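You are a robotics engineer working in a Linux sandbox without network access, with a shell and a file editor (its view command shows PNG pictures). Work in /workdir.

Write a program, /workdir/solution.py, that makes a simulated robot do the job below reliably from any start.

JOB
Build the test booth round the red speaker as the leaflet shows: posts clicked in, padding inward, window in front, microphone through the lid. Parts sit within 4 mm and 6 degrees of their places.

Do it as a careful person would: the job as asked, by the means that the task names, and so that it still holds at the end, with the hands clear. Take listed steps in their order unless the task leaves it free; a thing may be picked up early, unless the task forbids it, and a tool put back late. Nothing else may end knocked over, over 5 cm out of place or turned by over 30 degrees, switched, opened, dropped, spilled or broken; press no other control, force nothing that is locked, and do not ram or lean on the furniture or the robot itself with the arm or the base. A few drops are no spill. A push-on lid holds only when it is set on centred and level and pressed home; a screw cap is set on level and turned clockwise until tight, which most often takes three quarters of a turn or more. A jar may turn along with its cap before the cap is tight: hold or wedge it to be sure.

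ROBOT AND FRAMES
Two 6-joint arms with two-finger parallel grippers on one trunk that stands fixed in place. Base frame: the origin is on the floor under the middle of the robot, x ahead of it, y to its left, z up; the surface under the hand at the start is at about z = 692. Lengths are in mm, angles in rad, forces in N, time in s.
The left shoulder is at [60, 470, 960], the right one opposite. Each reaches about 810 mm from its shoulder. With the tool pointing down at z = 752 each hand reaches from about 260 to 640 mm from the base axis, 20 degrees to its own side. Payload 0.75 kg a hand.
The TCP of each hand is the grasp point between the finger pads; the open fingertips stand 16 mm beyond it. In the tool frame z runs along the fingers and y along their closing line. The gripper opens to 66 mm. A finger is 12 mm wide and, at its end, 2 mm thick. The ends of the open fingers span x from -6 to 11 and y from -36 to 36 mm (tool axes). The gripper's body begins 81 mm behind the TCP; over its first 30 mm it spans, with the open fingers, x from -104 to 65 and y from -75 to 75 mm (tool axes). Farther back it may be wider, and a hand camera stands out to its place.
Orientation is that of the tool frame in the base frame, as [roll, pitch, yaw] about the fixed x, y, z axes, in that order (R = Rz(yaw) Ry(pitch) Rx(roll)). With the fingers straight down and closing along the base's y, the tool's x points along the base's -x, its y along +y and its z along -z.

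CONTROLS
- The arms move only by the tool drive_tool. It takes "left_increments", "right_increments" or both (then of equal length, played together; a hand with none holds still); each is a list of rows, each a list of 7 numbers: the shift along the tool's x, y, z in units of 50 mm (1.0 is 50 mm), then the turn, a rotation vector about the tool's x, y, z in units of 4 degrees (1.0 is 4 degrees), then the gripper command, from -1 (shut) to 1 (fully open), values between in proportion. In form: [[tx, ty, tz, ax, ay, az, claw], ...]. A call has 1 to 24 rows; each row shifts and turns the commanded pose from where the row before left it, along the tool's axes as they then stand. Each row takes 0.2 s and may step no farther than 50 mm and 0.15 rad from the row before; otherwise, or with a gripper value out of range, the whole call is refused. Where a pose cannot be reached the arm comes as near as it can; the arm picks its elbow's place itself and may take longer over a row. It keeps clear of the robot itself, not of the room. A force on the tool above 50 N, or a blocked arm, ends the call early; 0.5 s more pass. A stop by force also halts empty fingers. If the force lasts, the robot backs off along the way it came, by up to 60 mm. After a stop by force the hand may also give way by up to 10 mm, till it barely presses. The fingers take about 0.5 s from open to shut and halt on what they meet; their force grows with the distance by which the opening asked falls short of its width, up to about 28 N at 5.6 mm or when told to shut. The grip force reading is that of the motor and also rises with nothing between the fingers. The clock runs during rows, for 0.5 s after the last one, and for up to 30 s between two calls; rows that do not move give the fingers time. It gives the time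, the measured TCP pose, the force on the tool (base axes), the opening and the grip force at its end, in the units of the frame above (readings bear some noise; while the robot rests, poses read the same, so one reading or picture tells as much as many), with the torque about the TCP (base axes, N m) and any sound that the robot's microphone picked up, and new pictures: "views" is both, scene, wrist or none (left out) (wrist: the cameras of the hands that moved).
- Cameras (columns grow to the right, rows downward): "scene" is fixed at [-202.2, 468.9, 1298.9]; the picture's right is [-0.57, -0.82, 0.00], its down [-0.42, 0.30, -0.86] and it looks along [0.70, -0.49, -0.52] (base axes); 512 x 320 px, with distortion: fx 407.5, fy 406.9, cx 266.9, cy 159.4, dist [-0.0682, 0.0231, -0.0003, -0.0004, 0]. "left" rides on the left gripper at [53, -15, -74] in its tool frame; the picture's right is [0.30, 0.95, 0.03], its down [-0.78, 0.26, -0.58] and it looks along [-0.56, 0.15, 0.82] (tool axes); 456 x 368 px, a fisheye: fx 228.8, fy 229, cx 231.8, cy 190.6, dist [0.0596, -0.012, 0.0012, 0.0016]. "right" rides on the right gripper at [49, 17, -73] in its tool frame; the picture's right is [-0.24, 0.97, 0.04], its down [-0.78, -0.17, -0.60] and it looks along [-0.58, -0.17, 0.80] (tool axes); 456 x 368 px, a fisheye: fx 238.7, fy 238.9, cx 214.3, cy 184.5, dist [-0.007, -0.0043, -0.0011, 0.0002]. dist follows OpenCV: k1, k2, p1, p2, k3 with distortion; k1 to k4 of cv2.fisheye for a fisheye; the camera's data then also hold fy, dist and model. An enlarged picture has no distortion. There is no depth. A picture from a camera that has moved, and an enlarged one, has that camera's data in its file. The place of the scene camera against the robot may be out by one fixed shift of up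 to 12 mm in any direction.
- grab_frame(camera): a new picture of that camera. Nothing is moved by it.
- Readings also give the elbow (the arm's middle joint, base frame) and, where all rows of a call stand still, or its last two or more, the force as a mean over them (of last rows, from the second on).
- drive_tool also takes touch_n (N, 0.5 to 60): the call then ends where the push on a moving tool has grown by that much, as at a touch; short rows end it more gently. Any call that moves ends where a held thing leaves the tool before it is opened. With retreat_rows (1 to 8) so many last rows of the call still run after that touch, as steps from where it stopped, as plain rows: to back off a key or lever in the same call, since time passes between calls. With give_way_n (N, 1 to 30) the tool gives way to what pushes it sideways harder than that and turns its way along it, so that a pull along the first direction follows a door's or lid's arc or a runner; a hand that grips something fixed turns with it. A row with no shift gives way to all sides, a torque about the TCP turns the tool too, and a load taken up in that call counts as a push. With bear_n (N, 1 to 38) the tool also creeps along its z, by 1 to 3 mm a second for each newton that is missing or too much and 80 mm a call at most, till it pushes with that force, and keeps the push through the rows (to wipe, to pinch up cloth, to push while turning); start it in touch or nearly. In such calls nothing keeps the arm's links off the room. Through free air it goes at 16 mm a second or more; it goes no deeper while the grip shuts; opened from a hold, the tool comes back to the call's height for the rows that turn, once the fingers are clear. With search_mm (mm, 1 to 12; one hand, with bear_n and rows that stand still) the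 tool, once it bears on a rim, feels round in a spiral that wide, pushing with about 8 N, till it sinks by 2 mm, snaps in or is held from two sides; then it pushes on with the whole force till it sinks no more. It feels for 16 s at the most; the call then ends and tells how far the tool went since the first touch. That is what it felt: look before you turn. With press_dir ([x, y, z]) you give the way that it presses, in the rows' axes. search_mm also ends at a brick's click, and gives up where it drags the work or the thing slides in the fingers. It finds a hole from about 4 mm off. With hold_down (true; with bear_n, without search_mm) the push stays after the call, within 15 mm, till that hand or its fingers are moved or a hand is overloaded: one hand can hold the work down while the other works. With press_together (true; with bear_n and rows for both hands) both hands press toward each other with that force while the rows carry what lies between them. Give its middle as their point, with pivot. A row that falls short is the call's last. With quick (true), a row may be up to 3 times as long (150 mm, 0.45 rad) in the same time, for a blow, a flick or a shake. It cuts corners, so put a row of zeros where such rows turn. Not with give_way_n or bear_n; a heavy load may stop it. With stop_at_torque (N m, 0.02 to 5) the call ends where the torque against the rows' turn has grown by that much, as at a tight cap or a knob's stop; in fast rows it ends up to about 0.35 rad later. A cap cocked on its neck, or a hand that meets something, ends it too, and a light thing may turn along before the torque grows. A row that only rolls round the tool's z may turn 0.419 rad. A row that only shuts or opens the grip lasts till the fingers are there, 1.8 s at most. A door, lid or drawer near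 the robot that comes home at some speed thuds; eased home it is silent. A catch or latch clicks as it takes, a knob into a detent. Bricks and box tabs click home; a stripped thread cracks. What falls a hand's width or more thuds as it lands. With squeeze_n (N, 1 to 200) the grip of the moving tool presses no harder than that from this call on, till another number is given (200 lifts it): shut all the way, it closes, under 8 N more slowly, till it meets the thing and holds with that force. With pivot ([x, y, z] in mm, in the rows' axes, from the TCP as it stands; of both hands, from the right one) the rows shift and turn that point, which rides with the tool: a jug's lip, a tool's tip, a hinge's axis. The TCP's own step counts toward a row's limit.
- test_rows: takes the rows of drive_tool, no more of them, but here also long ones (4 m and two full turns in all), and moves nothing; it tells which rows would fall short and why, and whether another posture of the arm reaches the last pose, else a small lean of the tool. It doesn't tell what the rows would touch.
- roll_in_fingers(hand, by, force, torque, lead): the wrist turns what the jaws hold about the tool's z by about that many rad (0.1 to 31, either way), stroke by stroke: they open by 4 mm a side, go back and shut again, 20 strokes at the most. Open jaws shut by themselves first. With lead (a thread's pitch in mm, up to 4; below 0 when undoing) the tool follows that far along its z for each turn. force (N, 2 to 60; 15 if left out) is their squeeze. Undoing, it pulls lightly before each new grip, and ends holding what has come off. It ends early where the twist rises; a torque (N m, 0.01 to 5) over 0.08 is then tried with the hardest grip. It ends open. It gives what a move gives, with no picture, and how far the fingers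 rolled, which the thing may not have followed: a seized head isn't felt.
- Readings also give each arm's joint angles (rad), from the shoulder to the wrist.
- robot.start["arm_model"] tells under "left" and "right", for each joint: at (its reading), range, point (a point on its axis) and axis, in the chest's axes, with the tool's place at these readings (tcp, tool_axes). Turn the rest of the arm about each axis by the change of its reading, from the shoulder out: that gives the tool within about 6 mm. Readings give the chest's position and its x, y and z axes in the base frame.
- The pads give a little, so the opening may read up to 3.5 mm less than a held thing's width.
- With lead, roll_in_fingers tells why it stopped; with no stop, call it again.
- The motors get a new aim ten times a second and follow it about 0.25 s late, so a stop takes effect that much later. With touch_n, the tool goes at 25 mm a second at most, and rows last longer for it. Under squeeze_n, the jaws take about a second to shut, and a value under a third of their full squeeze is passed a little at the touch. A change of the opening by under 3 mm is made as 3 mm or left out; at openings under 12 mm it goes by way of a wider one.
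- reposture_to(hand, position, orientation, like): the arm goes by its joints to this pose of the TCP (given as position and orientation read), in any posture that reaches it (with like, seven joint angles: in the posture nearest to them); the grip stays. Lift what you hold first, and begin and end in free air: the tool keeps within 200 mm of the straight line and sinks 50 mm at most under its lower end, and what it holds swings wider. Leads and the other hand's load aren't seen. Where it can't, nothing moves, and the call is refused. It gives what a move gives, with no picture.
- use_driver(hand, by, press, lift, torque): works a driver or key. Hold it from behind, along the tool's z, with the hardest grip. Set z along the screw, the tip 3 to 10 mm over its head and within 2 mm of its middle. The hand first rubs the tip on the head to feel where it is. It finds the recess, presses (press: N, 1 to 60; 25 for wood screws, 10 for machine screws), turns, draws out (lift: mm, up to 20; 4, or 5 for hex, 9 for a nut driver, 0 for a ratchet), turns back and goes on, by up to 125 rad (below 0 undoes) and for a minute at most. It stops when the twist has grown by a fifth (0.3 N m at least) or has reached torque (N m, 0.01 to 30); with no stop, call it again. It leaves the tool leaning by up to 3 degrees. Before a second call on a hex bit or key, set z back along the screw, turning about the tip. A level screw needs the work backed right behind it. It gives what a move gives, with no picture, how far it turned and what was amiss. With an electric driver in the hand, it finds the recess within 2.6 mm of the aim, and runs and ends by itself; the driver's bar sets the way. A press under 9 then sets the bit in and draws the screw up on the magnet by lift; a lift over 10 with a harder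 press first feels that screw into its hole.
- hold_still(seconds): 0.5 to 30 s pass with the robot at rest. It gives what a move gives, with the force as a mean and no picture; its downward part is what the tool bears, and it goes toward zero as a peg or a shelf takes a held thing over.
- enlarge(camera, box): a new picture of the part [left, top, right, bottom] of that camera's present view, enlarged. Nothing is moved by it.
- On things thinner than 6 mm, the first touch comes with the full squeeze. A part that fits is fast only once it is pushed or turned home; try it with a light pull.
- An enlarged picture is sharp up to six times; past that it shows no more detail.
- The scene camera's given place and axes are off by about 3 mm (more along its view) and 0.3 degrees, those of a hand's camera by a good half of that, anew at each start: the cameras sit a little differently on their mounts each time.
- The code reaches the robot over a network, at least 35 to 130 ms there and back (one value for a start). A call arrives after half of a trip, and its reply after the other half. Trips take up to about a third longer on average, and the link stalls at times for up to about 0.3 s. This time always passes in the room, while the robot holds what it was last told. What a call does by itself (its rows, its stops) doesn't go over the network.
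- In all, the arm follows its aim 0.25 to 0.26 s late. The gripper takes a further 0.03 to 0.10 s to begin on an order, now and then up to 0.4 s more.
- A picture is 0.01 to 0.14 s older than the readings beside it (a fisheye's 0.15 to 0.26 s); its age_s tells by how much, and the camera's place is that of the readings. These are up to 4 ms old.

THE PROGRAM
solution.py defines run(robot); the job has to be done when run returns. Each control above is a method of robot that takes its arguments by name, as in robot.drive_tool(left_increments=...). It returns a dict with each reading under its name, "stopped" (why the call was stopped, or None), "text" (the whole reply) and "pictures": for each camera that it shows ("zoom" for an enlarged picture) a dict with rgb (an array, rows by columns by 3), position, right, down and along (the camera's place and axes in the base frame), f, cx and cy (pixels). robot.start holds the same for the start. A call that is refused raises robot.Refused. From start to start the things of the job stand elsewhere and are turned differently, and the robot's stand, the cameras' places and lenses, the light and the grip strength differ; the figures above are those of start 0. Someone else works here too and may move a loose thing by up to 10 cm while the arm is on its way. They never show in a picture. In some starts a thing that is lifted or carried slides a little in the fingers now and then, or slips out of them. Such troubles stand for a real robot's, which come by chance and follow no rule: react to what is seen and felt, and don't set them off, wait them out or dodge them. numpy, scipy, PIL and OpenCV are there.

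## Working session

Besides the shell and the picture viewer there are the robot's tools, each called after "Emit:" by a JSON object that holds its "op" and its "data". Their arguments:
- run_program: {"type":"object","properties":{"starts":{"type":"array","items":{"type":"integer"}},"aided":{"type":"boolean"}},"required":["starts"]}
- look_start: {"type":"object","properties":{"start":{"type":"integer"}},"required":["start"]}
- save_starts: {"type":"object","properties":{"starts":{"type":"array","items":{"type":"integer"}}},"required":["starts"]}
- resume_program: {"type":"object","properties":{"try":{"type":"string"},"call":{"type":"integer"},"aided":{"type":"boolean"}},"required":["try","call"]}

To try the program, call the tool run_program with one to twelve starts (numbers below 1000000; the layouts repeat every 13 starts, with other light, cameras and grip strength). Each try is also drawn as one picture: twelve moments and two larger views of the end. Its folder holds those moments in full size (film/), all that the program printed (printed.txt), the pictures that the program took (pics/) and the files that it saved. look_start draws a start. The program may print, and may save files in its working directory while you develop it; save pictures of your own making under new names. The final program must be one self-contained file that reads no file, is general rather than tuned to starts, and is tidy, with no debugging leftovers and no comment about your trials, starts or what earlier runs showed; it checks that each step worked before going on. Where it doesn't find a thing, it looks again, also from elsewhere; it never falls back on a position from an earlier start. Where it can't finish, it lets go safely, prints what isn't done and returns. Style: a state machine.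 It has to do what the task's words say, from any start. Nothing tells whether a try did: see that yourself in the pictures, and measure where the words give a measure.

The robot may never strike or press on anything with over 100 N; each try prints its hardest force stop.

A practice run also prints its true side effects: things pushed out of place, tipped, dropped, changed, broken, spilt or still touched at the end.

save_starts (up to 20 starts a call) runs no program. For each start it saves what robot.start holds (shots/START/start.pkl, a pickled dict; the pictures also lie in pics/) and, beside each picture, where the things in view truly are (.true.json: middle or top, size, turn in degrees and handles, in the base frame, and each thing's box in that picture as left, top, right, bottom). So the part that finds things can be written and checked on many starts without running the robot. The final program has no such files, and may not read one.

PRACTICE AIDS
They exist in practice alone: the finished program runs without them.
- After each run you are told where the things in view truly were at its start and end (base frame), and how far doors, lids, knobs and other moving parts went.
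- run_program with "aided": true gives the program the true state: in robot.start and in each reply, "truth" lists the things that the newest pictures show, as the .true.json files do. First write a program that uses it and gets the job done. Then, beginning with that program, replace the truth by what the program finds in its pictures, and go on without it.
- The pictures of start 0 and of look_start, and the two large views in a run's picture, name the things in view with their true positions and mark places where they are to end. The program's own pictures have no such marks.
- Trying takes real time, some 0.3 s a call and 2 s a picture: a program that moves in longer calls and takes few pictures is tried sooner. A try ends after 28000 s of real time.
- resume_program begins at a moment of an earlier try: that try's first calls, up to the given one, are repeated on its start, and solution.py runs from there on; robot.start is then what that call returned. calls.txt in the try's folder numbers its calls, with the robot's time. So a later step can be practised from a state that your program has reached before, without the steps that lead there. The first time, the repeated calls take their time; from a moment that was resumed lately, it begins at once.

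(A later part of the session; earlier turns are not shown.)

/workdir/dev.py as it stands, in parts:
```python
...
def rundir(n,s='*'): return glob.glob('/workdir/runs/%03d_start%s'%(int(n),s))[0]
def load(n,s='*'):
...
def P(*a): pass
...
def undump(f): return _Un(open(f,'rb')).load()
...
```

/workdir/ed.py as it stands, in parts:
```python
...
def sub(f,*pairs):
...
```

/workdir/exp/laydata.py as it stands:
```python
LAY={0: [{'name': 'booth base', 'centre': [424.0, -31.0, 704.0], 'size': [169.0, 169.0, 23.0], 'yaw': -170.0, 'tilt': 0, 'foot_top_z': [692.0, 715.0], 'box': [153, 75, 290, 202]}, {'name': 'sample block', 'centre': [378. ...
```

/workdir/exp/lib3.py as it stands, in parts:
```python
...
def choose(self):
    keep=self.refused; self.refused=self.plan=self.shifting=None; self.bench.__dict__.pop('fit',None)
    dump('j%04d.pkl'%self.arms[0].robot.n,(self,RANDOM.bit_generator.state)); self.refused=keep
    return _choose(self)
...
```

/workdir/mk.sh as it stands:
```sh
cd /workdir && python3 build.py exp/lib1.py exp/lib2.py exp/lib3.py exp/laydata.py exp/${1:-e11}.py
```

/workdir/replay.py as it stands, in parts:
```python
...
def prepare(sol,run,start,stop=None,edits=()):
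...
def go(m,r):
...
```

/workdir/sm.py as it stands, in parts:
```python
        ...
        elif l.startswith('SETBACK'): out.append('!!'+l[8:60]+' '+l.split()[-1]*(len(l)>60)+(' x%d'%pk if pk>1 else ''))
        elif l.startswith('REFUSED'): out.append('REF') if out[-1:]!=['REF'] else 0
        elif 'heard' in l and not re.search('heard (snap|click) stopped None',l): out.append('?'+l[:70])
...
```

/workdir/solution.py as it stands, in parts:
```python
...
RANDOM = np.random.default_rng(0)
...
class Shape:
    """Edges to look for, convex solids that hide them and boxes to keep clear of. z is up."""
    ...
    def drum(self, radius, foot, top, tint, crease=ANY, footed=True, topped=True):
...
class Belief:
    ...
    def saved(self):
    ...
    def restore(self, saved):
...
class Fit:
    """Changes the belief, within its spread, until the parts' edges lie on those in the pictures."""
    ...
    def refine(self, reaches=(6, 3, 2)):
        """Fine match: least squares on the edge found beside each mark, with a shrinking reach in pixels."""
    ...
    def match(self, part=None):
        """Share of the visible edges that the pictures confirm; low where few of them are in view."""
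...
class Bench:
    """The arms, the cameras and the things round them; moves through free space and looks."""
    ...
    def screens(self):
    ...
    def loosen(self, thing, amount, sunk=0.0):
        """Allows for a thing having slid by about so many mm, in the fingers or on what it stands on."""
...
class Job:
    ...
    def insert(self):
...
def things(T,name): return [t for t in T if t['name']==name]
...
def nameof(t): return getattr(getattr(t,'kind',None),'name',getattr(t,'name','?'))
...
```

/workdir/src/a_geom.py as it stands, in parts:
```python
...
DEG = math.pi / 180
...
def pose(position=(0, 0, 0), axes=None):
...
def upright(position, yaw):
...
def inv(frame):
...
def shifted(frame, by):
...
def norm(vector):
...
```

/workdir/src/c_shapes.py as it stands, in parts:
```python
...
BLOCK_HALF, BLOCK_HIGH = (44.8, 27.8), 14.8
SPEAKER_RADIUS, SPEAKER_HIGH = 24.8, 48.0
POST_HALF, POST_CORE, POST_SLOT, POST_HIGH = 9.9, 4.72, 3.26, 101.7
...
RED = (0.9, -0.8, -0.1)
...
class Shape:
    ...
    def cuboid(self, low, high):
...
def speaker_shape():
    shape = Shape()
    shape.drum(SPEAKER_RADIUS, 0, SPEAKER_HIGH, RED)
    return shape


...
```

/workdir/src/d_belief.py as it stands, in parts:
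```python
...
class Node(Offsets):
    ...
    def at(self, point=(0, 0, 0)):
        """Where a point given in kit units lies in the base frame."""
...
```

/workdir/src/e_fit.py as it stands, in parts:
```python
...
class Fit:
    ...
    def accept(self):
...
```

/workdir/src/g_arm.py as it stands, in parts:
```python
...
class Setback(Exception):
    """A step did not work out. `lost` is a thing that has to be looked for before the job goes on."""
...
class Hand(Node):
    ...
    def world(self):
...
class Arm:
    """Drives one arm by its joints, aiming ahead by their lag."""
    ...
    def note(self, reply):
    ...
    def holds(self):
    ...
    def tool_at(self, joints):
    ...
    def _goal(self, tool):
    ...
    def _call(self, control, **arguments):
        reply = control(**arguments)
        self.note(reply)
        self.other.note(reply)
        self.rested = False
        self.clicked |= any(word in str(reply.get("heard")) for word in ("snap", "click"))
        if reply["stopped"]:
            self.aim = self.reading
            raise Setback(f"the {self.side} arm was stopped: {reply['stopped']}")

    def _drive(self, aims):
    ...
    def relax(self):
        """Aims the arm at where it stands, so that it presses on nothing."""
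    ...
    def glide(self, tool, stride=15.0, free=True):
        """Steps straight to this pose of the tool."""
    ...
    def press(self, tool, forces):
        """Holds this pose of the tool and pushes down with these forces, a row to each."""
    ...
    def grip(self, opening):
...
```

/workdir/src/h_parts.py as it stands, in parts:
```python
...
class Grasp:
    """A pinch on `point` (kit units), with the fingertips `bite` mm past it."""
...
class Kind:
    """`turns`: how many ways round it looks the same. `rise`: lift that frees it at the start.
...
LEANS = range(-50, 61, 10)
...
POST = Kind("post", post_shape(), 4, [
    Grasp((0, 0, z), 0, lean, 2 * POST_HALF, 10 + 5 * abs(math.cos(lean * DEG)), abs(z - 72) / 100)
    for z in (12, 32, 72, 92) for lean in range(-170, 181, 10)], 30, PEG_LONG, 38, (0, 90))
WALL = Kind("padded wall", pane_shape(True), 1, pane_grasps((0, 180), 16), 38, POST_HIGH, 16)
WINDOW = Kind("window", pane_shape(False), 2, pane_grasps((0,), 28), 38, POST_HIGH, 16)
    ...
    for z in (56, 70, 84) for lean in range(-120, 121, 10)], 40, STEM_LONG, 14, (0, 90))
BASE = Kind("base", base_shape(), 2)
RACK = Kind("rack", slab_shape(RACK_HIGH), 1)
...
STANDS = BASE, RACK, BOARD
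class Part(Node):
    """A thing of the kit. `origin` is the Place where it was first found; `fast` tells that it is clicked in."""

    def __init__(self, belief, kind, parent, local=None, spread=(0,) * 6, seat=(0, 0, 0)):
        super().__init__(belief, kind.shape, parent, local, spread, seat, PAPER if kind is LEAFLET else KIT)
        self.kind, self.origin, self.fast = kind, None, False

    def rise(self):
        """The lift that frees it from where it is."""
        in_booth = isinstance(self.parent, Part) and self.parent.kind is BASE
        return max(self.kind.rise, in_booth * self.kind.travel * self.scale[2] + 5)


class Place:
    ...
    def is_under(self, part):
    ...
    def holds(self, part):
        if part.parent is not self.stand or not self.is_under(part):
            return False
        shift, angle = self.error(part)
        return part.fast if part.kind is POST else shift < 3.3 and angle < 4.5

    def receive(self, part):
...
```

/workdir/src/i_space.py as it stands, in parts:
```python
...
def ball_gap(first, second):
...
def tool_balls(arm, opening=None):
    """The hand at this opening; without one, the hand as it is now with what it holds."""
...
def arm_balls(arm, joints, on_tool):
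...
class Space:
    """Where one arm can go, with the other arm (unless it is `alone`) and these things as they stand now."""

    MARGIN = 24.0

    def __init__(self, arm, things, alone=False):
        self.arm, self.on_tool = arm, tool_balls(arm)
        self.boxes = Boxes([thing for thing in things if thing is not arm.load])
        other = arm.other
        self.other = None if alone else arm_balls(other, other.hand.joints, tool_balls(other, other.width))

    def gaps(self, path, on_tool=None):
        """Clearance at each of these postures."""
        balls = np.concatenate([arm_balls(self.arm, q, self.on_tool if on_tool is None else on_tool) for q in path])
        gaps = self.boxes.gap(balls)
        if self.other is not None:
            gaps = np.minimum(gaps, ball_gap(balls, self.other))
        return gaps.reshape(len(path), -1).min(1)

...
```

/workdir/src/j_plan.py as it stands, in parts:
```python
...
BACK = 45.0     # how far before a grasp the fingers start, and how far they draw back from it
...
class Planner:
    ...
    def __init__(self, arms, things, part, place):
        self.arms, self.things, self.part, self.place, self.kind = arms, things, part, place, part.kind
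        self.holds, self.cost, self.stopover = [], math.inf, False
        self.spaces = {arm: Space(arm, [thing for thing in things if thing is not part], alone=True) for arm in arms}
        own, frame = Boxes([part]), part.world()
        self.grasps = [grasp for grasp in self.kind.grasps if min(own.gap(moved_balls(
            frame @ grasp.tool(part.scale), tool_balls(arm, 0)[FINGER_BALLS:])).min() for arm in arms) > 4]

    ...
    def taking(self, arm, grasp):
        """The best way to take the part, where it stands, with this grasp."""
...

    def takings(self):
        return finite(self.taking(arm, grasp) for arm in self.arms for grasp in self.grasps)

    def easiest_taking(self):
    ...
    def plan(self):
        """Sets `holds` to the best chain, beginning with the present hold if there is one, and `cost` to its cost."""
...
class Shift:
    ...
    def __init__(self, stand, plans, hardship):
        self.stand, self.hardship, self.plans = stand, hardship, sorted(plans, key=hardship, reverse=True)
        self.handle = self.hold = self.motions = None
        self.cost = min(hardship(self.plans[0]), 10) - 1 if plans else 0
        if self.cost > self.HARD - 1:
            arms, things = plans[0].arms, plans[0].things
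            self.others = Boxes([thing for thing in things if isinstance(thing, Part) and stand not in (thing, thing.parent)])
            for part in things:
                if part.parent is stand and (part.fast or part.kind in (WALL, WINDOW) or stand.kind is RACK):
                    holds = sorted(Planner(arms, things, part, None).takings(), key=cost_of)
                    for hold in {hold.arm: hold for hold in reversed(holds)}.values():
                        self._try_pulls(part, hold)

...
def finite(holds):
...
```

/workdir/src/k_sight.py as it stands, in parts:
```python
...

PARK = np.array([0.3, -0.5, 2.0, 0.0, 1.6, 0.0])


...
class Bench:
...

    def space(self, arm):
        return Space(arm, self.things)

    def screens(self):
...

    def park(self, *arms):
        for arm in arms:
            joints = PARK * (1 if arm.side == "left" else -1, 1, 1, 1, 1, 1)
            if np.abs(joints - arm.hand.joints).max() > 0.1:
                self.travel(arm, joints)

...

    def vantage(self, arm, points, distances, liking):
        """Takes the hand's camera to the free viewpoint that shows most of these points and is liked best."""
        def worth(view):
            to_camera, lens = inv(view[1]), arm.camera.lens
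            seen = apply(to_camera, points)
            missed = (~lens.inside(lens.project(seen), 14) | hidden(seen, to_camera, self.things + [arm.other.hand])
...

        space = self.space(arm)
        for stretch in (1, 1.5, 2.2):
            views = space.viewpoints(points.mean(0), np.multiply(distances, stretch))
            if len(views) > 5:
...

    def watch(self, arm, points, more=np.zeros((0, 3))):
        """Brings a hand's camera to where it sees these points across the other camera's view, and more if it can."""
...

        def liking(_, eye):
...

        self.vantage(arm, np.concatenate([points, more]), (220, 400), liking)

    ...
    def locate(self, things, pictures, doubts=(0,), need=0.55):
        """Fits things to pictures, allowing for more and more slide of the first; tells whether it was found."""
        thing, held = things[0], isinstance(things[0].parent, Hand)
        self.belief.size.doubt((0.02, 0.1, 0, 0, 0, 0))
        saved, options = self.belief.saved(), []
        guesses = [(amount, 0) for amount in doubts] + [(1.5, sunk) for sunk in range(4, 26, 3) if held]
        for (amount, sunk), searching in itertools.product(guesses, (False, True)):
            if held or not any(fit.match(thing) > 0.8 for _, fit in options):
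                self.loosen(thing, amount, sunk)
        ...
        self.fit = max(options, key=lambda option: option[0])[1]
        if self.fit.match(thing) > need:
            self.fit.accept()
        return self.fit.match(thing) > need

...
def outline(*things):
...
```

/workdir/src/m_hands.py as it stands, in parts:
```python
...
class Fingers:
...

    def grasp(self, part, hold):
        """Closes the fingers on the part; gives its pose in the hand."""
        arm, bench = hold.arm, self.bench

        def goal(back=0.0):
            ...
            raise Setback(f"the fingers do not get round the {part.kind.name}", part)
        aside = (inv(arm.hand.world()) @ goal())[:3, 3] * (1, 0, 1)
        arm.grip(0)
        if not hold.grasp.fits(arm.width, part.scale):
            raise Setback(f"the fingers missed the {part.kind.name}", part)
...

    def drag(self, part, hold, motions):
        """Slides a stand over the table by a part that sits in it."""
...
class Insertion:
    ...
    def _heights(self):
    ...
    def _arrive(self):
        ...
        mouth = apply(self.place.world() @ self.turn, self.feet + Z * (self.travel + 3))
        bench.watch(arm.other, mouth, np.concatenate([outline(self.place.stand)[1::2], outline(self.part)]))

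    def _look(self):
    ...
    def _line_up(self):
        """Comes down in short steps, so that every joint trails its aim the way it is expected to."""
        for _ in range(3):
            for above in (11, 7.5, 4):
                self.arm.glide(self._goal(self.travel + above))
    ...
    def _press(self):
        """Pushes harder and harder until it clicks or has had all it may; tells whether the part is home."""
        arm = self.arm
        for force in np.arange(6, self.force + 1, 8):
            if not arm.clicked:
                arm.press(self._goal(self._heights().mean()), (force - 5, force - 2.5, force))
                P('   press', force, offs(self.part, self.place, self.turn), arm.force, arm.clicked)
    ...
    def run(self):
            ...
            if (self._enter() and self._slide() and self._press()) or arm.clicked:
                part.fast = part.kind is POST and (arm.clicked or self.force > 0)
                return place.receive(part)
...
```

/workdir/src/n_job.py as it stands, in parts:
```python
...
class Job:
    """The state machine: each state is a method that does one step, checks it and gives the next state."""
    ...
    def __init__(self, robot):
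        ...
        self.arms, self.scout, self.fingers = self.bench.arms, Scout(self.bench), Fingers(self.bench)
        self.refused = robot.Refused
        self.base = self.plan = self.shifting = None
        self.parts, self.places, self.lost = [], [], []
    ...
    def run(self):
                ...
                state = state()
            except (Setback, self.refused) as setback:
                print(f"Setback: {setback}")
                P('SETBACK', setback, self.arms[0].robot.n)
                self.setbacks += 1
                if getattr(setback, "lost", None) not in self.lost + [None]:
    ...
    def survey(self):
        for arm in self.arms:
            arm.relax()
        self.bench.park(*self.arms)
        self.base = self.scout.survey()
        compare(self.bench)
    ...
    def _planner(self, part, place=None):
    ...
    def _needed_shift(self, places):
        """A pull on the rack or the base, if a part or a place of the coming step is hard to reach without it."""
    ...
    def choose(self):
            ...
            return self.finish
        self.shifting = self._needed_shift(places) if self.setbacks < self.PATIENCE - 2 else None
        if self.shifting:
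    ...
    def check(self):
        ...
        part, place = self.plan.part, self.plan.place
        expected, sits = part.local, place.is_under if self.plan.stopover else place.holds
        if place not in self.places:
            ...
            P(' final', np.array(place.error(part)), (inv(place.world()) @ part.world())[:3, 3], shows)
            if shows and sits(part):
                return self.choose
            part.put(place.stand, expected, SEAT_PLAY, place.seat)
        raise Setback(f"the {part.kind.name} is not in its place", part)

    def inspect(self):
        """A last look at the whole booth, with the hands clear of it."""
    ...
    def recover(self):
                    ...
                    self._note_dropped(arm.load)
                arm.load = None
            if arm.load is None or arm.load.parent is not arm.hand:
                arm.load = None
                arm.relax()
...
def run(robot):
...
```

View /workdir/v/a.png

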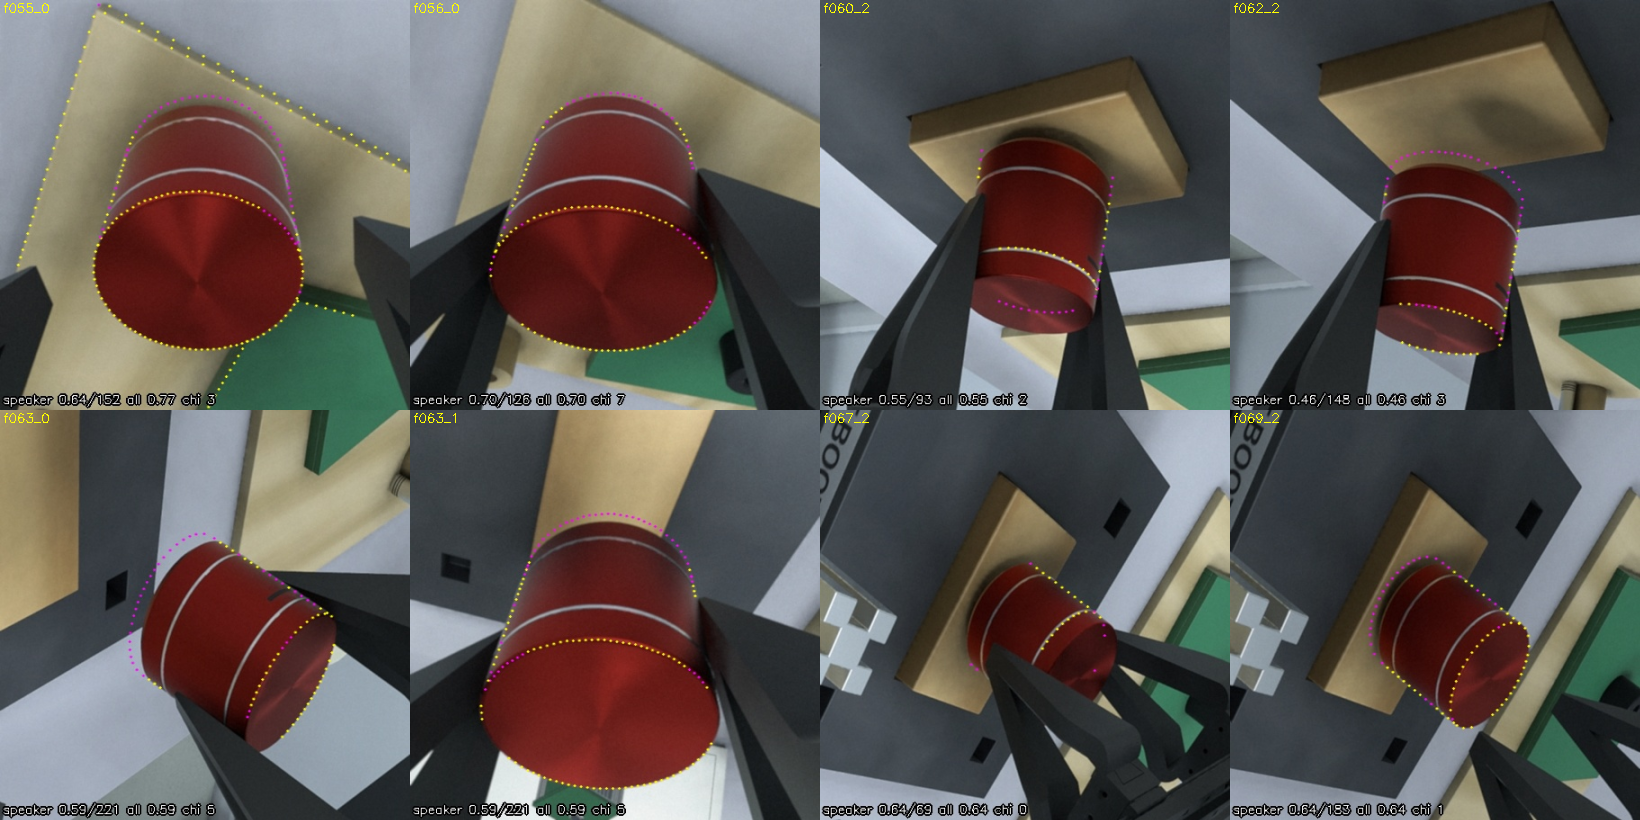

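```bash
cd /workdir && cat > /tmp/q.py <<'E'
import sys; sys.path.insert(0,'/workdir')
from replay import *
for st,stop in ((78,219),(58,194)):
    m,r=prepare('runs/023_start%d/solution.py'%st,23,st,stop)
    loc=m.Bench.locate; rows=[]
    def locate(self,things,pictures,*a,**k):
        if m.nameof(things[0])=='speaker':
            rs=m.RANDOM.bit_generator.state; sv=self.belief.saved(); sh=things[0].shape; row=[]
            for foot,rad in [(0,24.8),(3,24.8),(3.5,24.8),(4,24.8),(4.5,24.8),(5,24.8),(4,24.5),(4,25.1)]:
                s=m.Shape(); s.drum(rad,foot,m.SPEAKER_HIGH,m.RED); things[0].shape=s
                self.loosen(things[0],1); f=m.Fit(pictures,things[:1],self.screens()).refine(); row.append(f.match()); self.belief.restore(sv)
            things[0].shape=sh; m.RANDOM.bit_generator.state=rs; rows.append(row)
        return loc(self,things,pictures,*a,**k)
    m.Bench.locate=locate
    go(m,r); print(np.median(rows,0).round(2),np.mean(rows,0).round(2),len(rows))
E
timeout 550 python3 /tmp/q.py; cat runs/023*/dbg.txt | python3 -c "
import sys,re,collections,numpy as np
d=collections.defaultdict(list)
for l in sys.stdin:
    m=re.match(r'  fit \d+ \S+ (.*?) ([\d.]+)/(\d+) all',l)
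    if m: d[m[1]+' HELD'*('HELD' in l)].append(float(m[2]))
for k,v in sorted(d.items()): print(k,len(v),np.quantile(v,[0,.05,.5]).round(2))"
```

```text
base 648 [0.25 0.8  0.96]
board 12 [0.71 0.73 0.82]
holder 10 [0.06 0.08 0.96]
leaflet 10 [0.95 0.96 1.  ]
lid 43 [0.79 0.82 0.94]
lid HELD 41 [0.76 0.77 0.88]
microphone 40 [0.69 0.75 0.85]
microphone HELD 31 [0.76 0.78 0.91]
padded wall 169 [0.64 0.83 0.95]
padded wall HELD 141 [0.66 0.83 0.95]
post 141 [0.8  0.83 0.94]
post HELD 170 [0.7  0.82 0.94]
rack 25 [0.62 0.68 1.  ]
sample block 40 [0.83 0.91 0.97]
sample block HELD 48 [0.7  0.76 0.93]
speaker 43 [0.6  0.64 0.72]
speaker HELD 36 [0.46 0.51 0.66]
window 30 [0.72 0.73 0.89]
window HELD 42 [0.64 0.71 0.84]Traceback (most recent call last):
  File "/tmp/q.py", line 15, in <module>
    go(m,r); print(np.median(rows,0).round(2),np.mean(rows,0).round(2),len(rows))
    ~~^^^^^
  File "/workdir/replay.py", line 29, in go
    try: job.run()
         ~~~~~~~^^
  File "runs/023_start78/solution.py", line 2240, in run
    state = state()
  File "runs/023_start78/solution.py", line 2253, in survey
    self.base = self.scout.survey()
                ~~~~~~~~~~~~~~~~~^^
  File "runs/023_start78/solution.py", line 2033, in survey
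    self.find_board(area_round(base.at() - Y * 270, 215))
    ~~~~~~~~~~~~~~~^^^^^^^^^^^^^^^^^^^^^^^^^^^^^^^^^^^^^^
  File "runs/023_start78/solution.py", line 2023, in find_board
    self.require([[board]], area)
    ~~~~~~~~~~~~^^^^^^^^^^^^^^^^^
  File "runs/023_start78/solution.py", line 1887, in require
    for thing in self.track_down(groups, area):
                 ~~~~~~~~~~~~~~~^^^^^^^^^^^^^^
  File "runs/023_start78/solution.py", line 1872, in track_down
    camera = self.look(points, np.clip(wide, 240, 340) * np.array((1, 1.4)), unit(Z - 0.4 * X))
  File "runs/023_start78/solution.py", line 1853, in look
    bench.vantage(arm, points, distances, liking)
    ~~~~~~~~~~~~~^^^^^^^^^^^^^^^^^^^^^^^^^^^^^^^^
  File "runs/023_start78/solution.py", line 1668, in vantage
    return self.travel(arm, max(views, key=worth)[0])
           ~~~~~~~~~~~^^^^^^^^^^^^^^^^^^^^^^^^^^^^^^^
  File "runs/023_start78/solution.py", line 1623, in travel
    arm.follow(path)
    ~~~~~~~~~~^^^^^^
  File "runs/023_start78/solution.py", line 1003, in follow
    self._drive(aims)
    ~~~~~~~~~~~^^^^^^
  File "runs/023_start78/solution.py", line 978, in _drive
    self._call(self.robot.drive_tool, **{self.side + "_increments": rows[k:k + 24]})
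    ~~~~~~~~~~^^^^^^^^^^^^^^^^^^^^^^^^^^^^^^^^^^^^^^^^^^^^^^^^^^^^^^^^^^^^^^^^^^^^^^
  File "runs/023_start78/solution.py", line 958, in _call
    reply = control(**arguments)
  File "/workdir/replay.py", line 18, in g
    assert a==n,(a,n,s.n); s.n+=1; s.args=b; return s.un(r)
           ^^^^
AssertionError: ('enlarge', 'drive_tool', 72)
```

```bash
cd /workdir && cat >> replay.py <<'E'
def resume(m,r,run,start,call):
    class U(pickle.Unpickler):
        def persistent_load(s,k): return r if k=='robot' else getattr(m,k)
    job,state=U(open('/workdir/runs/%03d_start%s/j%04d.pkl'%(run,start,call),'rb')).load()
    while r.n<call: r.n+=r.L[r.i][0]!='note'; r.i+=1
    m.RANDOM.bit_generator.state=state; job.refused=r.Refused; job.survey=job.choose
    try: job.run()
    except End: pass
    except AssertionError as e: print('diverged',e)
    return job
E
sed -i 's/for st,stop in ((78,219),(58,194)):/for st,c0,stop in ((78,149,219),(58,157,194),(67,149,190),(73,168,207),(75,178,217)):/; s/go(m,r); print/resume(m,r,23,st,c0); print/' /tmp/q.py; timeout 550 python3 /tmp/q.py
```

```text
Setback: the speaker does not show in the hand
diverged ('reposture_to', 'enlarge', 215)
[0.58 0.67 0.7  0.72 0.75 0.75 0.81 0.7 ] [0.53 0.63 0.68 0.69 0.71 0.71 0.73 0.65] 9
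diverged ('enlarge', 'reposture_to', 191)
[0.66 0.67 0.73 0.73 0.75 0.79 0.72 0.66] [0.65 0.7  0.73 0.74 0.78 0.8  0.72 0.7 ] 5
[0.67 0.82 0.88 0.9  0.89 0.91 0.86 0.86] [0.61 0.79 0.85 0.9  0.89 0.89 0.85 0.82] 6
diverged ('reposture_to', 'enlarge', 203)
[0.81 0.93 0.93 0.94 0.87 0.88 0.9  0.89] [0.78 0.92 0.93 0.91 0.88 0.87 0.84 0.89] 5
[0.69 0.69 0.7  0.73 0.85 0.88 0.74 0.73] [0.69 0.7  0.72 0.77 0.86 0.89 0.76 0.75] 6
```

```bash
cd /workdir && cat > /tmp/q.py <<'E'
exec(open('/workdir/dev.py').read())
for s,j,ns in ((83,207,(228,235,237,241,248,375,380)),(67,567,range(626,636))):
    job=undump(rundir(23,s)+'/j%04d.pkl'%j); L=[x for x in load(23,s) if x[0]!='note']
    for n in ns:
        r=L[n][2]
        if 'left_position' not in r: continue
        for a in job.arms: a.note(r)
        l,rr=job.arms; out=[]
        for f in (lambda a:a.hand.joints,lambda a:a.hand.read):
            A,B=[arm_balls(a,f(a),tool_balls(a,a.width)) for a in (l,rr)]
            D=cdist(A[:,:3],B[:,:3])-A[:,3:]-B[:,3]; out.append((round(D.min()),tuple(map(int,np.unravel_index(D.argmin(),D.shape)))))
        print(s,n,L[n][0],out)
E
python3 /tmp/q.py; grep -n -A3 -B3 REFUSED runs/023_start67/dbg.txt | cut -c1-140; cat ed.py; sed -n 1,30p src/a_geom.py
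```

```text
324-   down [-0.4  0.7  0.3  0.2  0.  -0.1] [1.  0.2 4.3]
325-   press 6 [-0.3  0.7  0.3  0.2  0.  -0. ] [-4.  -3.5  9.4] False
326-   press 14 [-0.1  0.7  0.3  0.2 -0.1 -0. ] [ 5.1  3.6 18.9] False
327:REFUSED reposture_to 631 it found no way there; nothing moved
328-  fit 143 ok base 0.99/161 all 0.94 chi 3  [-0.1  0.   0. ] [0. 0. 0.] call 638
329-  fit 144 ok window 0.89/99 all 0.89 chi 1  [ 0.1 -0.3 -0.7] [ 0.2 -0.4  0.5] call 638
330- final [0.9  0.64] [-0.1   0.5  -0.74] True
import glob
def sub(f,*pairs):
    f=(glob.glob('/workdir/src/'+f+'_*.py') or ['/workdir/'+f])[0]; s=open(f).read()
    for a,b in zip(pairs[::2],pairs[1::2]):
        assert s.count(a)==1,(f,s.count(a),a[:80]); s=s.replace(a,b)
    open(f,'w').write(s)
import contextlib
import itertools
import math
import time

import cv2
import numpy as np
from scipy.linalg import block_diag
from scipy.optimize import linear_sum_assignment
from scipy.sparse.csgraph import dijkstra
from scipy.spatial import ConvexHull
from scipy.spatial.distance import cdist
from scipy.spatial.transform import Rotation

X, Y, Z = np.eye(3)
DEG = math.pi / 180
GOLDEN = (1 + 5 ** 0.5) / 2
RANDOM = np.random.default_rng(0)


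# ---------------------------------------------------------------- geometry

def rot(vector):
    return cv2.Rodrigues(np.asarray(vector, float))[0]


def rotvec(matrix):
    return Rotation.from_matrix(matrix).as_rotvec()

Traceback (most recent call last):
  File "/tmp/q.py", line 7, in <module>
    for a in job.arms: a.note(r)
             ^^^^^^^^
AttributeError: 'tuple' object has no attribute 'arms'
```

```bash
cd /workdir && sed -i "s/%j); L=/%j)[0]; L=/" /tmp/q.py && python3 /tmp/q.py
```

```text
83 228 drive_tool [(45, (45, 51)), (37, (32, 50))]
83 235 reposture_to [(30, (20, 50)), (19, (20, 51))]
83 237 drive_tool [(23, (20, 50)), (13, (20, 51))]
83 241 drive_tool [(23, (20, 50)), (13, (20, 51))]
83 248 drive_tool [(24, (20, 50)), (14, (20, 51))]
83 380 drive_tool [(25, (20, 50)), (16, (20, 51))]
67 626 reposture_to [(-11, (1, 45)), (-6, (1, 45))]
67 627 reposture_to [(-13, (1, 45)), (-8, (1, 45))]
67 628 drive_tool [(-13, (1, 45)), (-8, (1, 45))]
67 629 drive_tool [(-13, (1, 45)), (-8, (1, 45))]
67 630 reposture_to [(-13, (1, 45)), (-8, (1, 45))]
67 631 drive_tool [(-13, (1, 45)), (-9, (1, 45))]
67 632 drive_tool [(-12, (1, 45)), (-6, (1, 45))]
67 633 reposture_to [(-7, (5, 45)), (-3, (5, 45))]
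67 634 reposture_to [(-1, (5, 45)), (2, (9, 45))]
67 635 reposture_to [(4, (9, 45)), (7, (13, 45))]
```

```bash
cd /workdir && cat > /tmp/e.py <<'E'
import sys; sys.path.insert(0,'/workdir')
from ed import sub
sub('c','SPEAKER_RADIUS, SPEAKER_HIGH = 24.8, 48.0','SPEAKER_RADIUS, SPEAKER_FOOT, SPEAKER_HIGH = 24.7, 4.5, 48.0',
'''    shape.drum(SPEAKER_RADIUS, 0, SPEAKER_HIGH, RED)
''','''    shape.drum(SPEAKER_RADIUS, SPEAKER_FOOT, SPEAKER_HIGH, RED)
    shape.cuboid((-10, -10, 0), (10, 10, SPEAKER_FOOT))
''')
sub('g','''        if reply["stopped"]:
            self.aim = self.reading
            raise Setback(f"the {self.side} arm was stopped: {reply['stopped']}")
''','''        trouble = reply["stopped"] or next((why for name, why in reply.items() if "out of reach" in name and "meet" in str(why)), None)
        if trouble:
            self.aim, self.other.aim = self.reading, self.other.reading
            raise Setback(f"the {self.side} arm was stopped: {trouble}")
''')
sub('i','''    """Where one arm can go, with the other arm (unless it is `alone`) and these things as they stand now."""
''','''    """Where one arm can go, with these things as they stand now and the other arm in any of the postures `theirs`."""
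''','''    def __init__(self, arm, things, alone=False):''','''    def __init__(self, arm, things, theirs=()):''',
'''        other = arm.other
        self.other = None if alone else arm_balls(other, other.hand.joints, tool_balls(other, other.width))
''','''        self.others = [arm_balls(arm.other, joints, tool_balls(arm.other, arm.other.width)) for joints in theirs]
''','''        if self.other is not None:
            gaps = np.minimum(gaps, ball_gap(balls, self.other))
''','''        for other in self.others:
            gaps = np.minimum(gaps, ball_gap(balls, other))
''')
sub('j','if thing is not part], alone=True) for','if thing is not part]) for',
'''                if part.parent is stand and (part.fast or part.kind in (WALL, WINDOW) or stand.kind is RACK):''',
'''                if part.parent is stand and part.kind in (POST, WALL, WINDOW) and (part.fast or part.origin.is_under(part)):''',
'''    def takings(self):
        return finite(self.taking(arm, grasp) for arm in self.arms for grasp in self.grasps)
''','''    def takings(self, grasps=None):
        return finite(self.taking(arm, grasp) for arm in self.arms for grasp in grasps or self.grasps)
''')
sub('k','''PARK = np.array([0.3, -0.5, 2.0, 0.0, 1.6, 0.0])
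''','''PARK = np.array([0.3, -0.5, 2.0, 0.0, 1.6, 0.0])     # of the left arm, out of the way
SHOW = np.array([-0.85, 0.35, 1.1, 0.0, 1.5, 0.0])     # of the left arm, where the other hand can see it
''','''    def space(self, arm):
        return Space(arm, self.things)
''','''    def space(self, arm, taken=()):
        """`taken` are poses that the other hand is about to go to."""
        theirs = [arm.other.hand.joints, *map(arm.other.joints_for, taken)]
        return Space(arm, self.things, [joints for joints in theirs if joints is not None])
''','''    def park(self, *arms):
        for arm in arms:
            joints = PARK * (''','''    def park(self, *arms, posture=PARK):
        for arm in arms:
            joints = posture * (''',
'def vantage(self, arm, points, distances, liking):','def vantage(self, arm, points, distances, liking, taken=()):',
'''        space = self.space(arm)
        for stretch''','''        space = self.space(arm, taken)
        for stretch''',
'more=np.zeros((0, 3))):','more=np.zeros((0, 3)), taken=()):','(220, 400), liking)','(220, 400), liking, taken)',
'''        thing, held = things[0], isinstance(things[0].parent, Hand)
''','''        thing, held = things[0], isinstance(things[0].parent, Hand)
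        telling = None if thing.kind in STANDS else thing     # a stand is also known by what sits in it
''','any(fit.match(thing) > 0.8 for','any(fit.match(telling) > 0.8 for',
'''        if self.fit.match(thing) > need:
            self.fit.accept()
        return self.fit.match(thing) > need''','''        if self.fit.match(telling) > need:
            self.fit.accept()
        return self.fit.match(telling) > need''')
sub('h','''BASE = Kind(''','''POISED = 8.0     # how far above a post the fingertips shut before they press on it
PUSHES = [Grasp((6 * np.sign(lean) * math.cos(lean * DEG), 0, POST_HIGH + POISED + 6 * abs(math.sin(lean * DEG))),
                heading, lean, 0, 0) for heading in (0, 45) for lean in LEANS]
BASE = Kind(''',
'`fast` tells that it is clicked in."""','`fast` tells that it sits for good."""',
'''        return part.fast if part.kind is POST else shift < 3.3 and angle < 4.5
''','''        return part.fast or (part.kind is not POST and shift < 3.3 and angle < 4.5)
''')
sub('l','''        for _ in range(3):
            self.bench.watch(''','''        self.bench.park(arm.other)
        self.bench.park(arm, posture=SHOW)
        for _ in range(3):
            self.bench.watch(''')
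sub('m','''    def grasp(self, part, hold):
        """Closes the fingers on the part; gives its pose in the hand."""
''','''    def _close_in(self, part, hold):
        """Brings the open fingers to the part; gives by how much they stand beside their goal."""
''','''        aside = (inv(arm.hand.world()) @ goal())[:3, 3] * (1, 0, 1)
        arm.grip(0)
''','''        return (inv(arm.hand.world()) @ goal())[:3, 3] * (1, 0, 1)

    def grasp(self, part, hold):
        """Closes the fingers on the part; gives its pose in the hand."""
        arm, aside = hold.arm, self._close_in(part, hold)
        arm.grip(0)
''','''    def drag(self''','''    def tamp(self, post, hold):
        """Presses on a post's top with the shut fingertips until it clicks."""
        arm = hold.arm
        self._close_in(post, hold)
        arm.grip(0)
        arm.clicked, touching = False, shifted(post.world() @ hold.tool, -Z * POISED)
        try:
            arm.glide(touching, 4, free=False)
            for force in range(14, 47, 8):
                if not arm.clicked and norm((arm.hand.world() - touching)[:3, 3]) < 6:
                    arm.press(touching, (force - 5, force - 2.5, force))
                    P('   tamp', force, (arm.hand.world() - touching)[:3, 3], arm.force, arm.clicked)
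        finally:
            post.fast = arm.clicked
        arm.relax()
        arm.glide(shifted(touching, Z * 30))

    def drag(self''',
'''        bench.watch(arm.other, mouth, np.concatenate([outline(self.place.stand)[1::2], outline(self.part)]))
''','''        taken = self._goal(self.travel / 2), self._goal(-10), self._goal(0) @ pose(-Z * BACK)
        bench.watch(arm.other, mouth, np.concatenate([outline(self.place.stand)[1::2], outline(self.part)]), taken)
''','''        """Pushes harder and harder until it clicks or has had all it may; tells whether the part is home."""''',
'''        """Pushes harder and harder until it clicks, slides in the fingers or has had enough; tells whether it is down."""''',
'''            if not arm.clicked:
                arm.press(self._goal(self._heights().mean()), (force - 5''','''            if not arm.clicked and self._heights().mean() > -4:
                arm.press(self._goal(self._heights().mean()), (force - 5''',
'part.fast = part.kind is POST and (arm.clicked or self.force > 0)','part.fast = part.kind is POST and arm.clicked')
sub('n','''        self.refused = robot.Refused
''','','''            except (Setback, self.refused) as setback:
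                print(f"Setback: {setback}")
                P('SETBACK', setback, self.arms[0].robot.n)
''','''            except Exception as setback:     # whatever goes wrong, the hands have to be freed
                print(f"Setback: {setback}")
                P('SETBACK', setback if isinstance(setback, Setback) else traceback.format_exc(), self.arms[0].robot.n)
''','''            except (Setback, self.refused) as setback:
                print(f"The {arm''','''            except Exception as setback:
                print(f"The {arm''',
'''        self.base = self.plan = self.shifting = None''','''        self.base = self.plan = self.shifting = self.unclicked = None''',
'''        self.shifting = self._needed_shift(''','''        if self.unclicked:
            return self.tamp
        self.shifting = self._needed_shift(''',
'''place.is_under if self.plan.stopover else place.holds''','''place.is_under if part.kind is POST else place.holds''',
'''            if shows and sits(part):
                return self.choose
''','''            if shows and sits(part):
                part.fast |= part.kind is not POST
                self.unclicked = None if part.fast or self.plan.stopover else part
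                return self.choose
''','''    def inspect(self):''','''    def tamp(self):
        """Presses a post home from above that has not clicked while it was held."""
        post, self.unclicked = self.unclicked, None
        hold = min(self._planner(post).takings(PUSHES), key=cost_of, default=None)
        if hold is not None:
            self.bench.park(hold.arm.other)
            self.fingers.tamp(post, hold)
        if not post.fast:
            raise Setback("the post has not clicked")
        return self.choose

    def inspect(self):''',
'''        for arm in self.arms:
            arm.grip(arm.opening)
''','''        for arm in self.arms:
            arm.relax()
            arm.grip(arm.opening)
''','''                arm.load = None
                arm.relax()
''','''                arm.load = None
''')
sub('exp/lib3.py','keep=self.refused; self.refused=self.plan=self.shifting=None;','self.plan=self.shifting=None;','; self.refused=keep','')
E
python3 /tmp/e.py && sh mk.sh && cat > /tmp/q.py <<'E'
exec(open('/workdir/dev.py').read())
for s in (58,67,68,69,72,73,75,77,78,83):
    fs=sorted(glob.glob(rundir(23,s)+'/j*.pkl'))
    for f in fs:
        job=undump(f)[0]
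        if sum(p.fast for p in job.parts)==4: break
    out=[]
    for p in job.parts:
        if p.fast:
            h=min(job._planner(p).takings(PUSHES),key=cost_of,default=None)
            out.append(h and (h.arm.side[0],round(float(h.cost),1),round(np.arccos(-h.grasp.axes[2,2])/DEG)))
    a=job.arms[0]
    print(s,out,a.tool_at(SHOW)[:3,3].round(),round(job.base.at()[2]),[round(float(job.bench.space(a).gaps([SHOW*(k,1,1,1,1,1)])[0])) for a,k in zip(job.arms,(1,-1))])
E
python3 /tmp/q.py
```

```text
2609 lines
58 [('r', 0.1, 20), ('r', 0.1, 20), ('r', 0.0, 0), ('r', 0.0, 0)] [ 387.  100. 1061.] 830 [119, 91]
67 [('r', 0.1, 20), ('r', 0.0, 10), ('r', 0.0, 0), ('l', 0.2, 30)] [ 386.   98. 1061.] 727 [121, 34]
68 [('r', 0.0, 10), ('l', 0.0, 10), ('l', 0.2, 30), ('r', 0.1, 30)] [ 388.   99. 1060.] 716 [103, 120]
69 [('r', 0.0, 0), ('r', 0.0, 0), ('r', 0.0, 10), ('r', 0.0, 0)] [ 387.   99. 1062.] 767 [122, 121]
72 [('r', 0.2, 40), ('r', 0.4, 50), ('r', 0.0, 10), ('r', 0.1, 20)] [ 387.   98. 1061.] 814 [122, 63]
73 [('l', 0.0, 0), ('l', 0.0, 0), ('r', 0.0, 0), ('r', 0.0, 10)] [ 387.   99. 1062.] 712 [121, 78]
75 [('r', 0.0, 10), ('r', 0.2, 40), ('l', 0.1, 20), ('r', 0.0, 0)] [ 387.   99. 1061.] 811 [121, -6]
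77 [('r', 0.0, 0), ('r', 0.0, 10), ('r', 0.1, 30), ('r', 0.0, 0)] [ 386.   96. 1061.] 797 [123, 22]
78 [('r', 0.0, 10), ('r', 0.0, 0), ('l', 0.0, 10), ('l', 0.0, 0)] [ 388.   99. 1060.] 716 [122, 122]
83 [('r', 0.1, 30), ('r', 0.3, 40), ('r', 0.1, 20), ('r', 0.0, 0)] [ 388.  100. 1061.] 802 [122, -1]
```

```bash
cd /workdir && cat > /tmp/e.py <<'E'
import sys; sys.path.insert(0,'/workdir')
from ed import sub
sub('m','''        arm.relax()
        if self.travel > 30''','''        self.bench.loosen(self.part, 0, min(self._heights().mean(), 0))
        arm.relax()
        if self.travel > 30''')
E
python3 /tmp/e.py; cat > exp/e12.py <<'E'
FAULTS={0:['tamp',('lift','microphone',1,48)],
 1:[('lift','post',1,38),('lift','padded wall',1,46)],
 2:['tamp',('lift','window',1,46)],
 4:[('carry','sample block',1),('carry','post',2)],
 8:[('carry','speaker',1),('carry','microphone',1)],
 9:[('lift','post',2,22),('lift','padded wall',2,25),('lift','microphone',1,25),('carry','lid',1)],
 11:[('moved','speaker',1,'self'),('moved','post',1,'parent'),('moved','post',3,'base'),('moved','lid',1,'self')]}
E
cat > exp/flt.py <<'E'
ACTIVE=[]; COUNT={}; ARMED=[]
_survey=Job.survey
def survey(self):
    n=_survey(self); k=min(LAY,key=lambda k:norm((things(LAY[k],'booth base')[0]['centre']-self.base.at())*(1,1,.3)))
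    ACTIVE[:]=FAULTS.get(k,[]); print('faults',ACTIVE)
    if 'tamp' in ACTIVE: POST.press=1
    return n
Job.survey=survey
def spill(arm):
    arm.grip(arm.width+6); arm.grip(0); P('  INJECTED DROP',arm.hand.at()); raise Setback('injected drop')
_take=Job.take
def take(self):
    n=self.plan.kind.name; COUNT[n]=COUNT.get(n,0)+1; part,hold=self.plan.part,self.plan.holds[0]
    for f in ACTIVE:
        if f[1:3]==(n,COUNT[n]):
            if f[0]=='carry': ARMED.append(1)
            if f[0]=='lift':
                part.rise=lambda:f[3]-8
                try: _take(self)
                finally: del part.rise
                spill(hold.arm)
            if f[0]=='moved':
                t={'self':part,'parent':part.parent,'base':self.base}[f[3]]; W=t.world()
                t.local=t.local@inv(W)@shifted(W@upright((0,0,0),0.15),np.array((-30,35,0))); P('  INJECTED MOVE',t.kind.name)
    return _take(self)
Job.take=take
_follow=Arm.follow
def follow(self,path):
    if ARMED and self.load is not None:
        ARMED.clear(); _follow(self,path[:max(1,len(path)*45//100)]); spill(self)
    _follow(self,path)
Arm.follow=follow
def main(robot):
    Job(robot).run(); print('cpu %.0f'%time.process_time())
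E
echo 'cd /workdir && python3 build.py exp/lib1.py exp/lib2.py exp/lib3.py exp/laydata.py exp/e12.py exp/flt.py' > mkf.sh; sh mkf.sh; sed -i "s/        elif l.startswith('REFUSED')/        elif l.startswith('tamp'): out[-1]+=' t'+l.split()[1]+l.split()[-1][0]\n        elif 'heard snap stopped None' in l: out[-1]+=' *'\n        elif l.startswith('REFUSED')/; s/\[:900\]/[:1300]/" sm.py
```

```text
2651 lines
```

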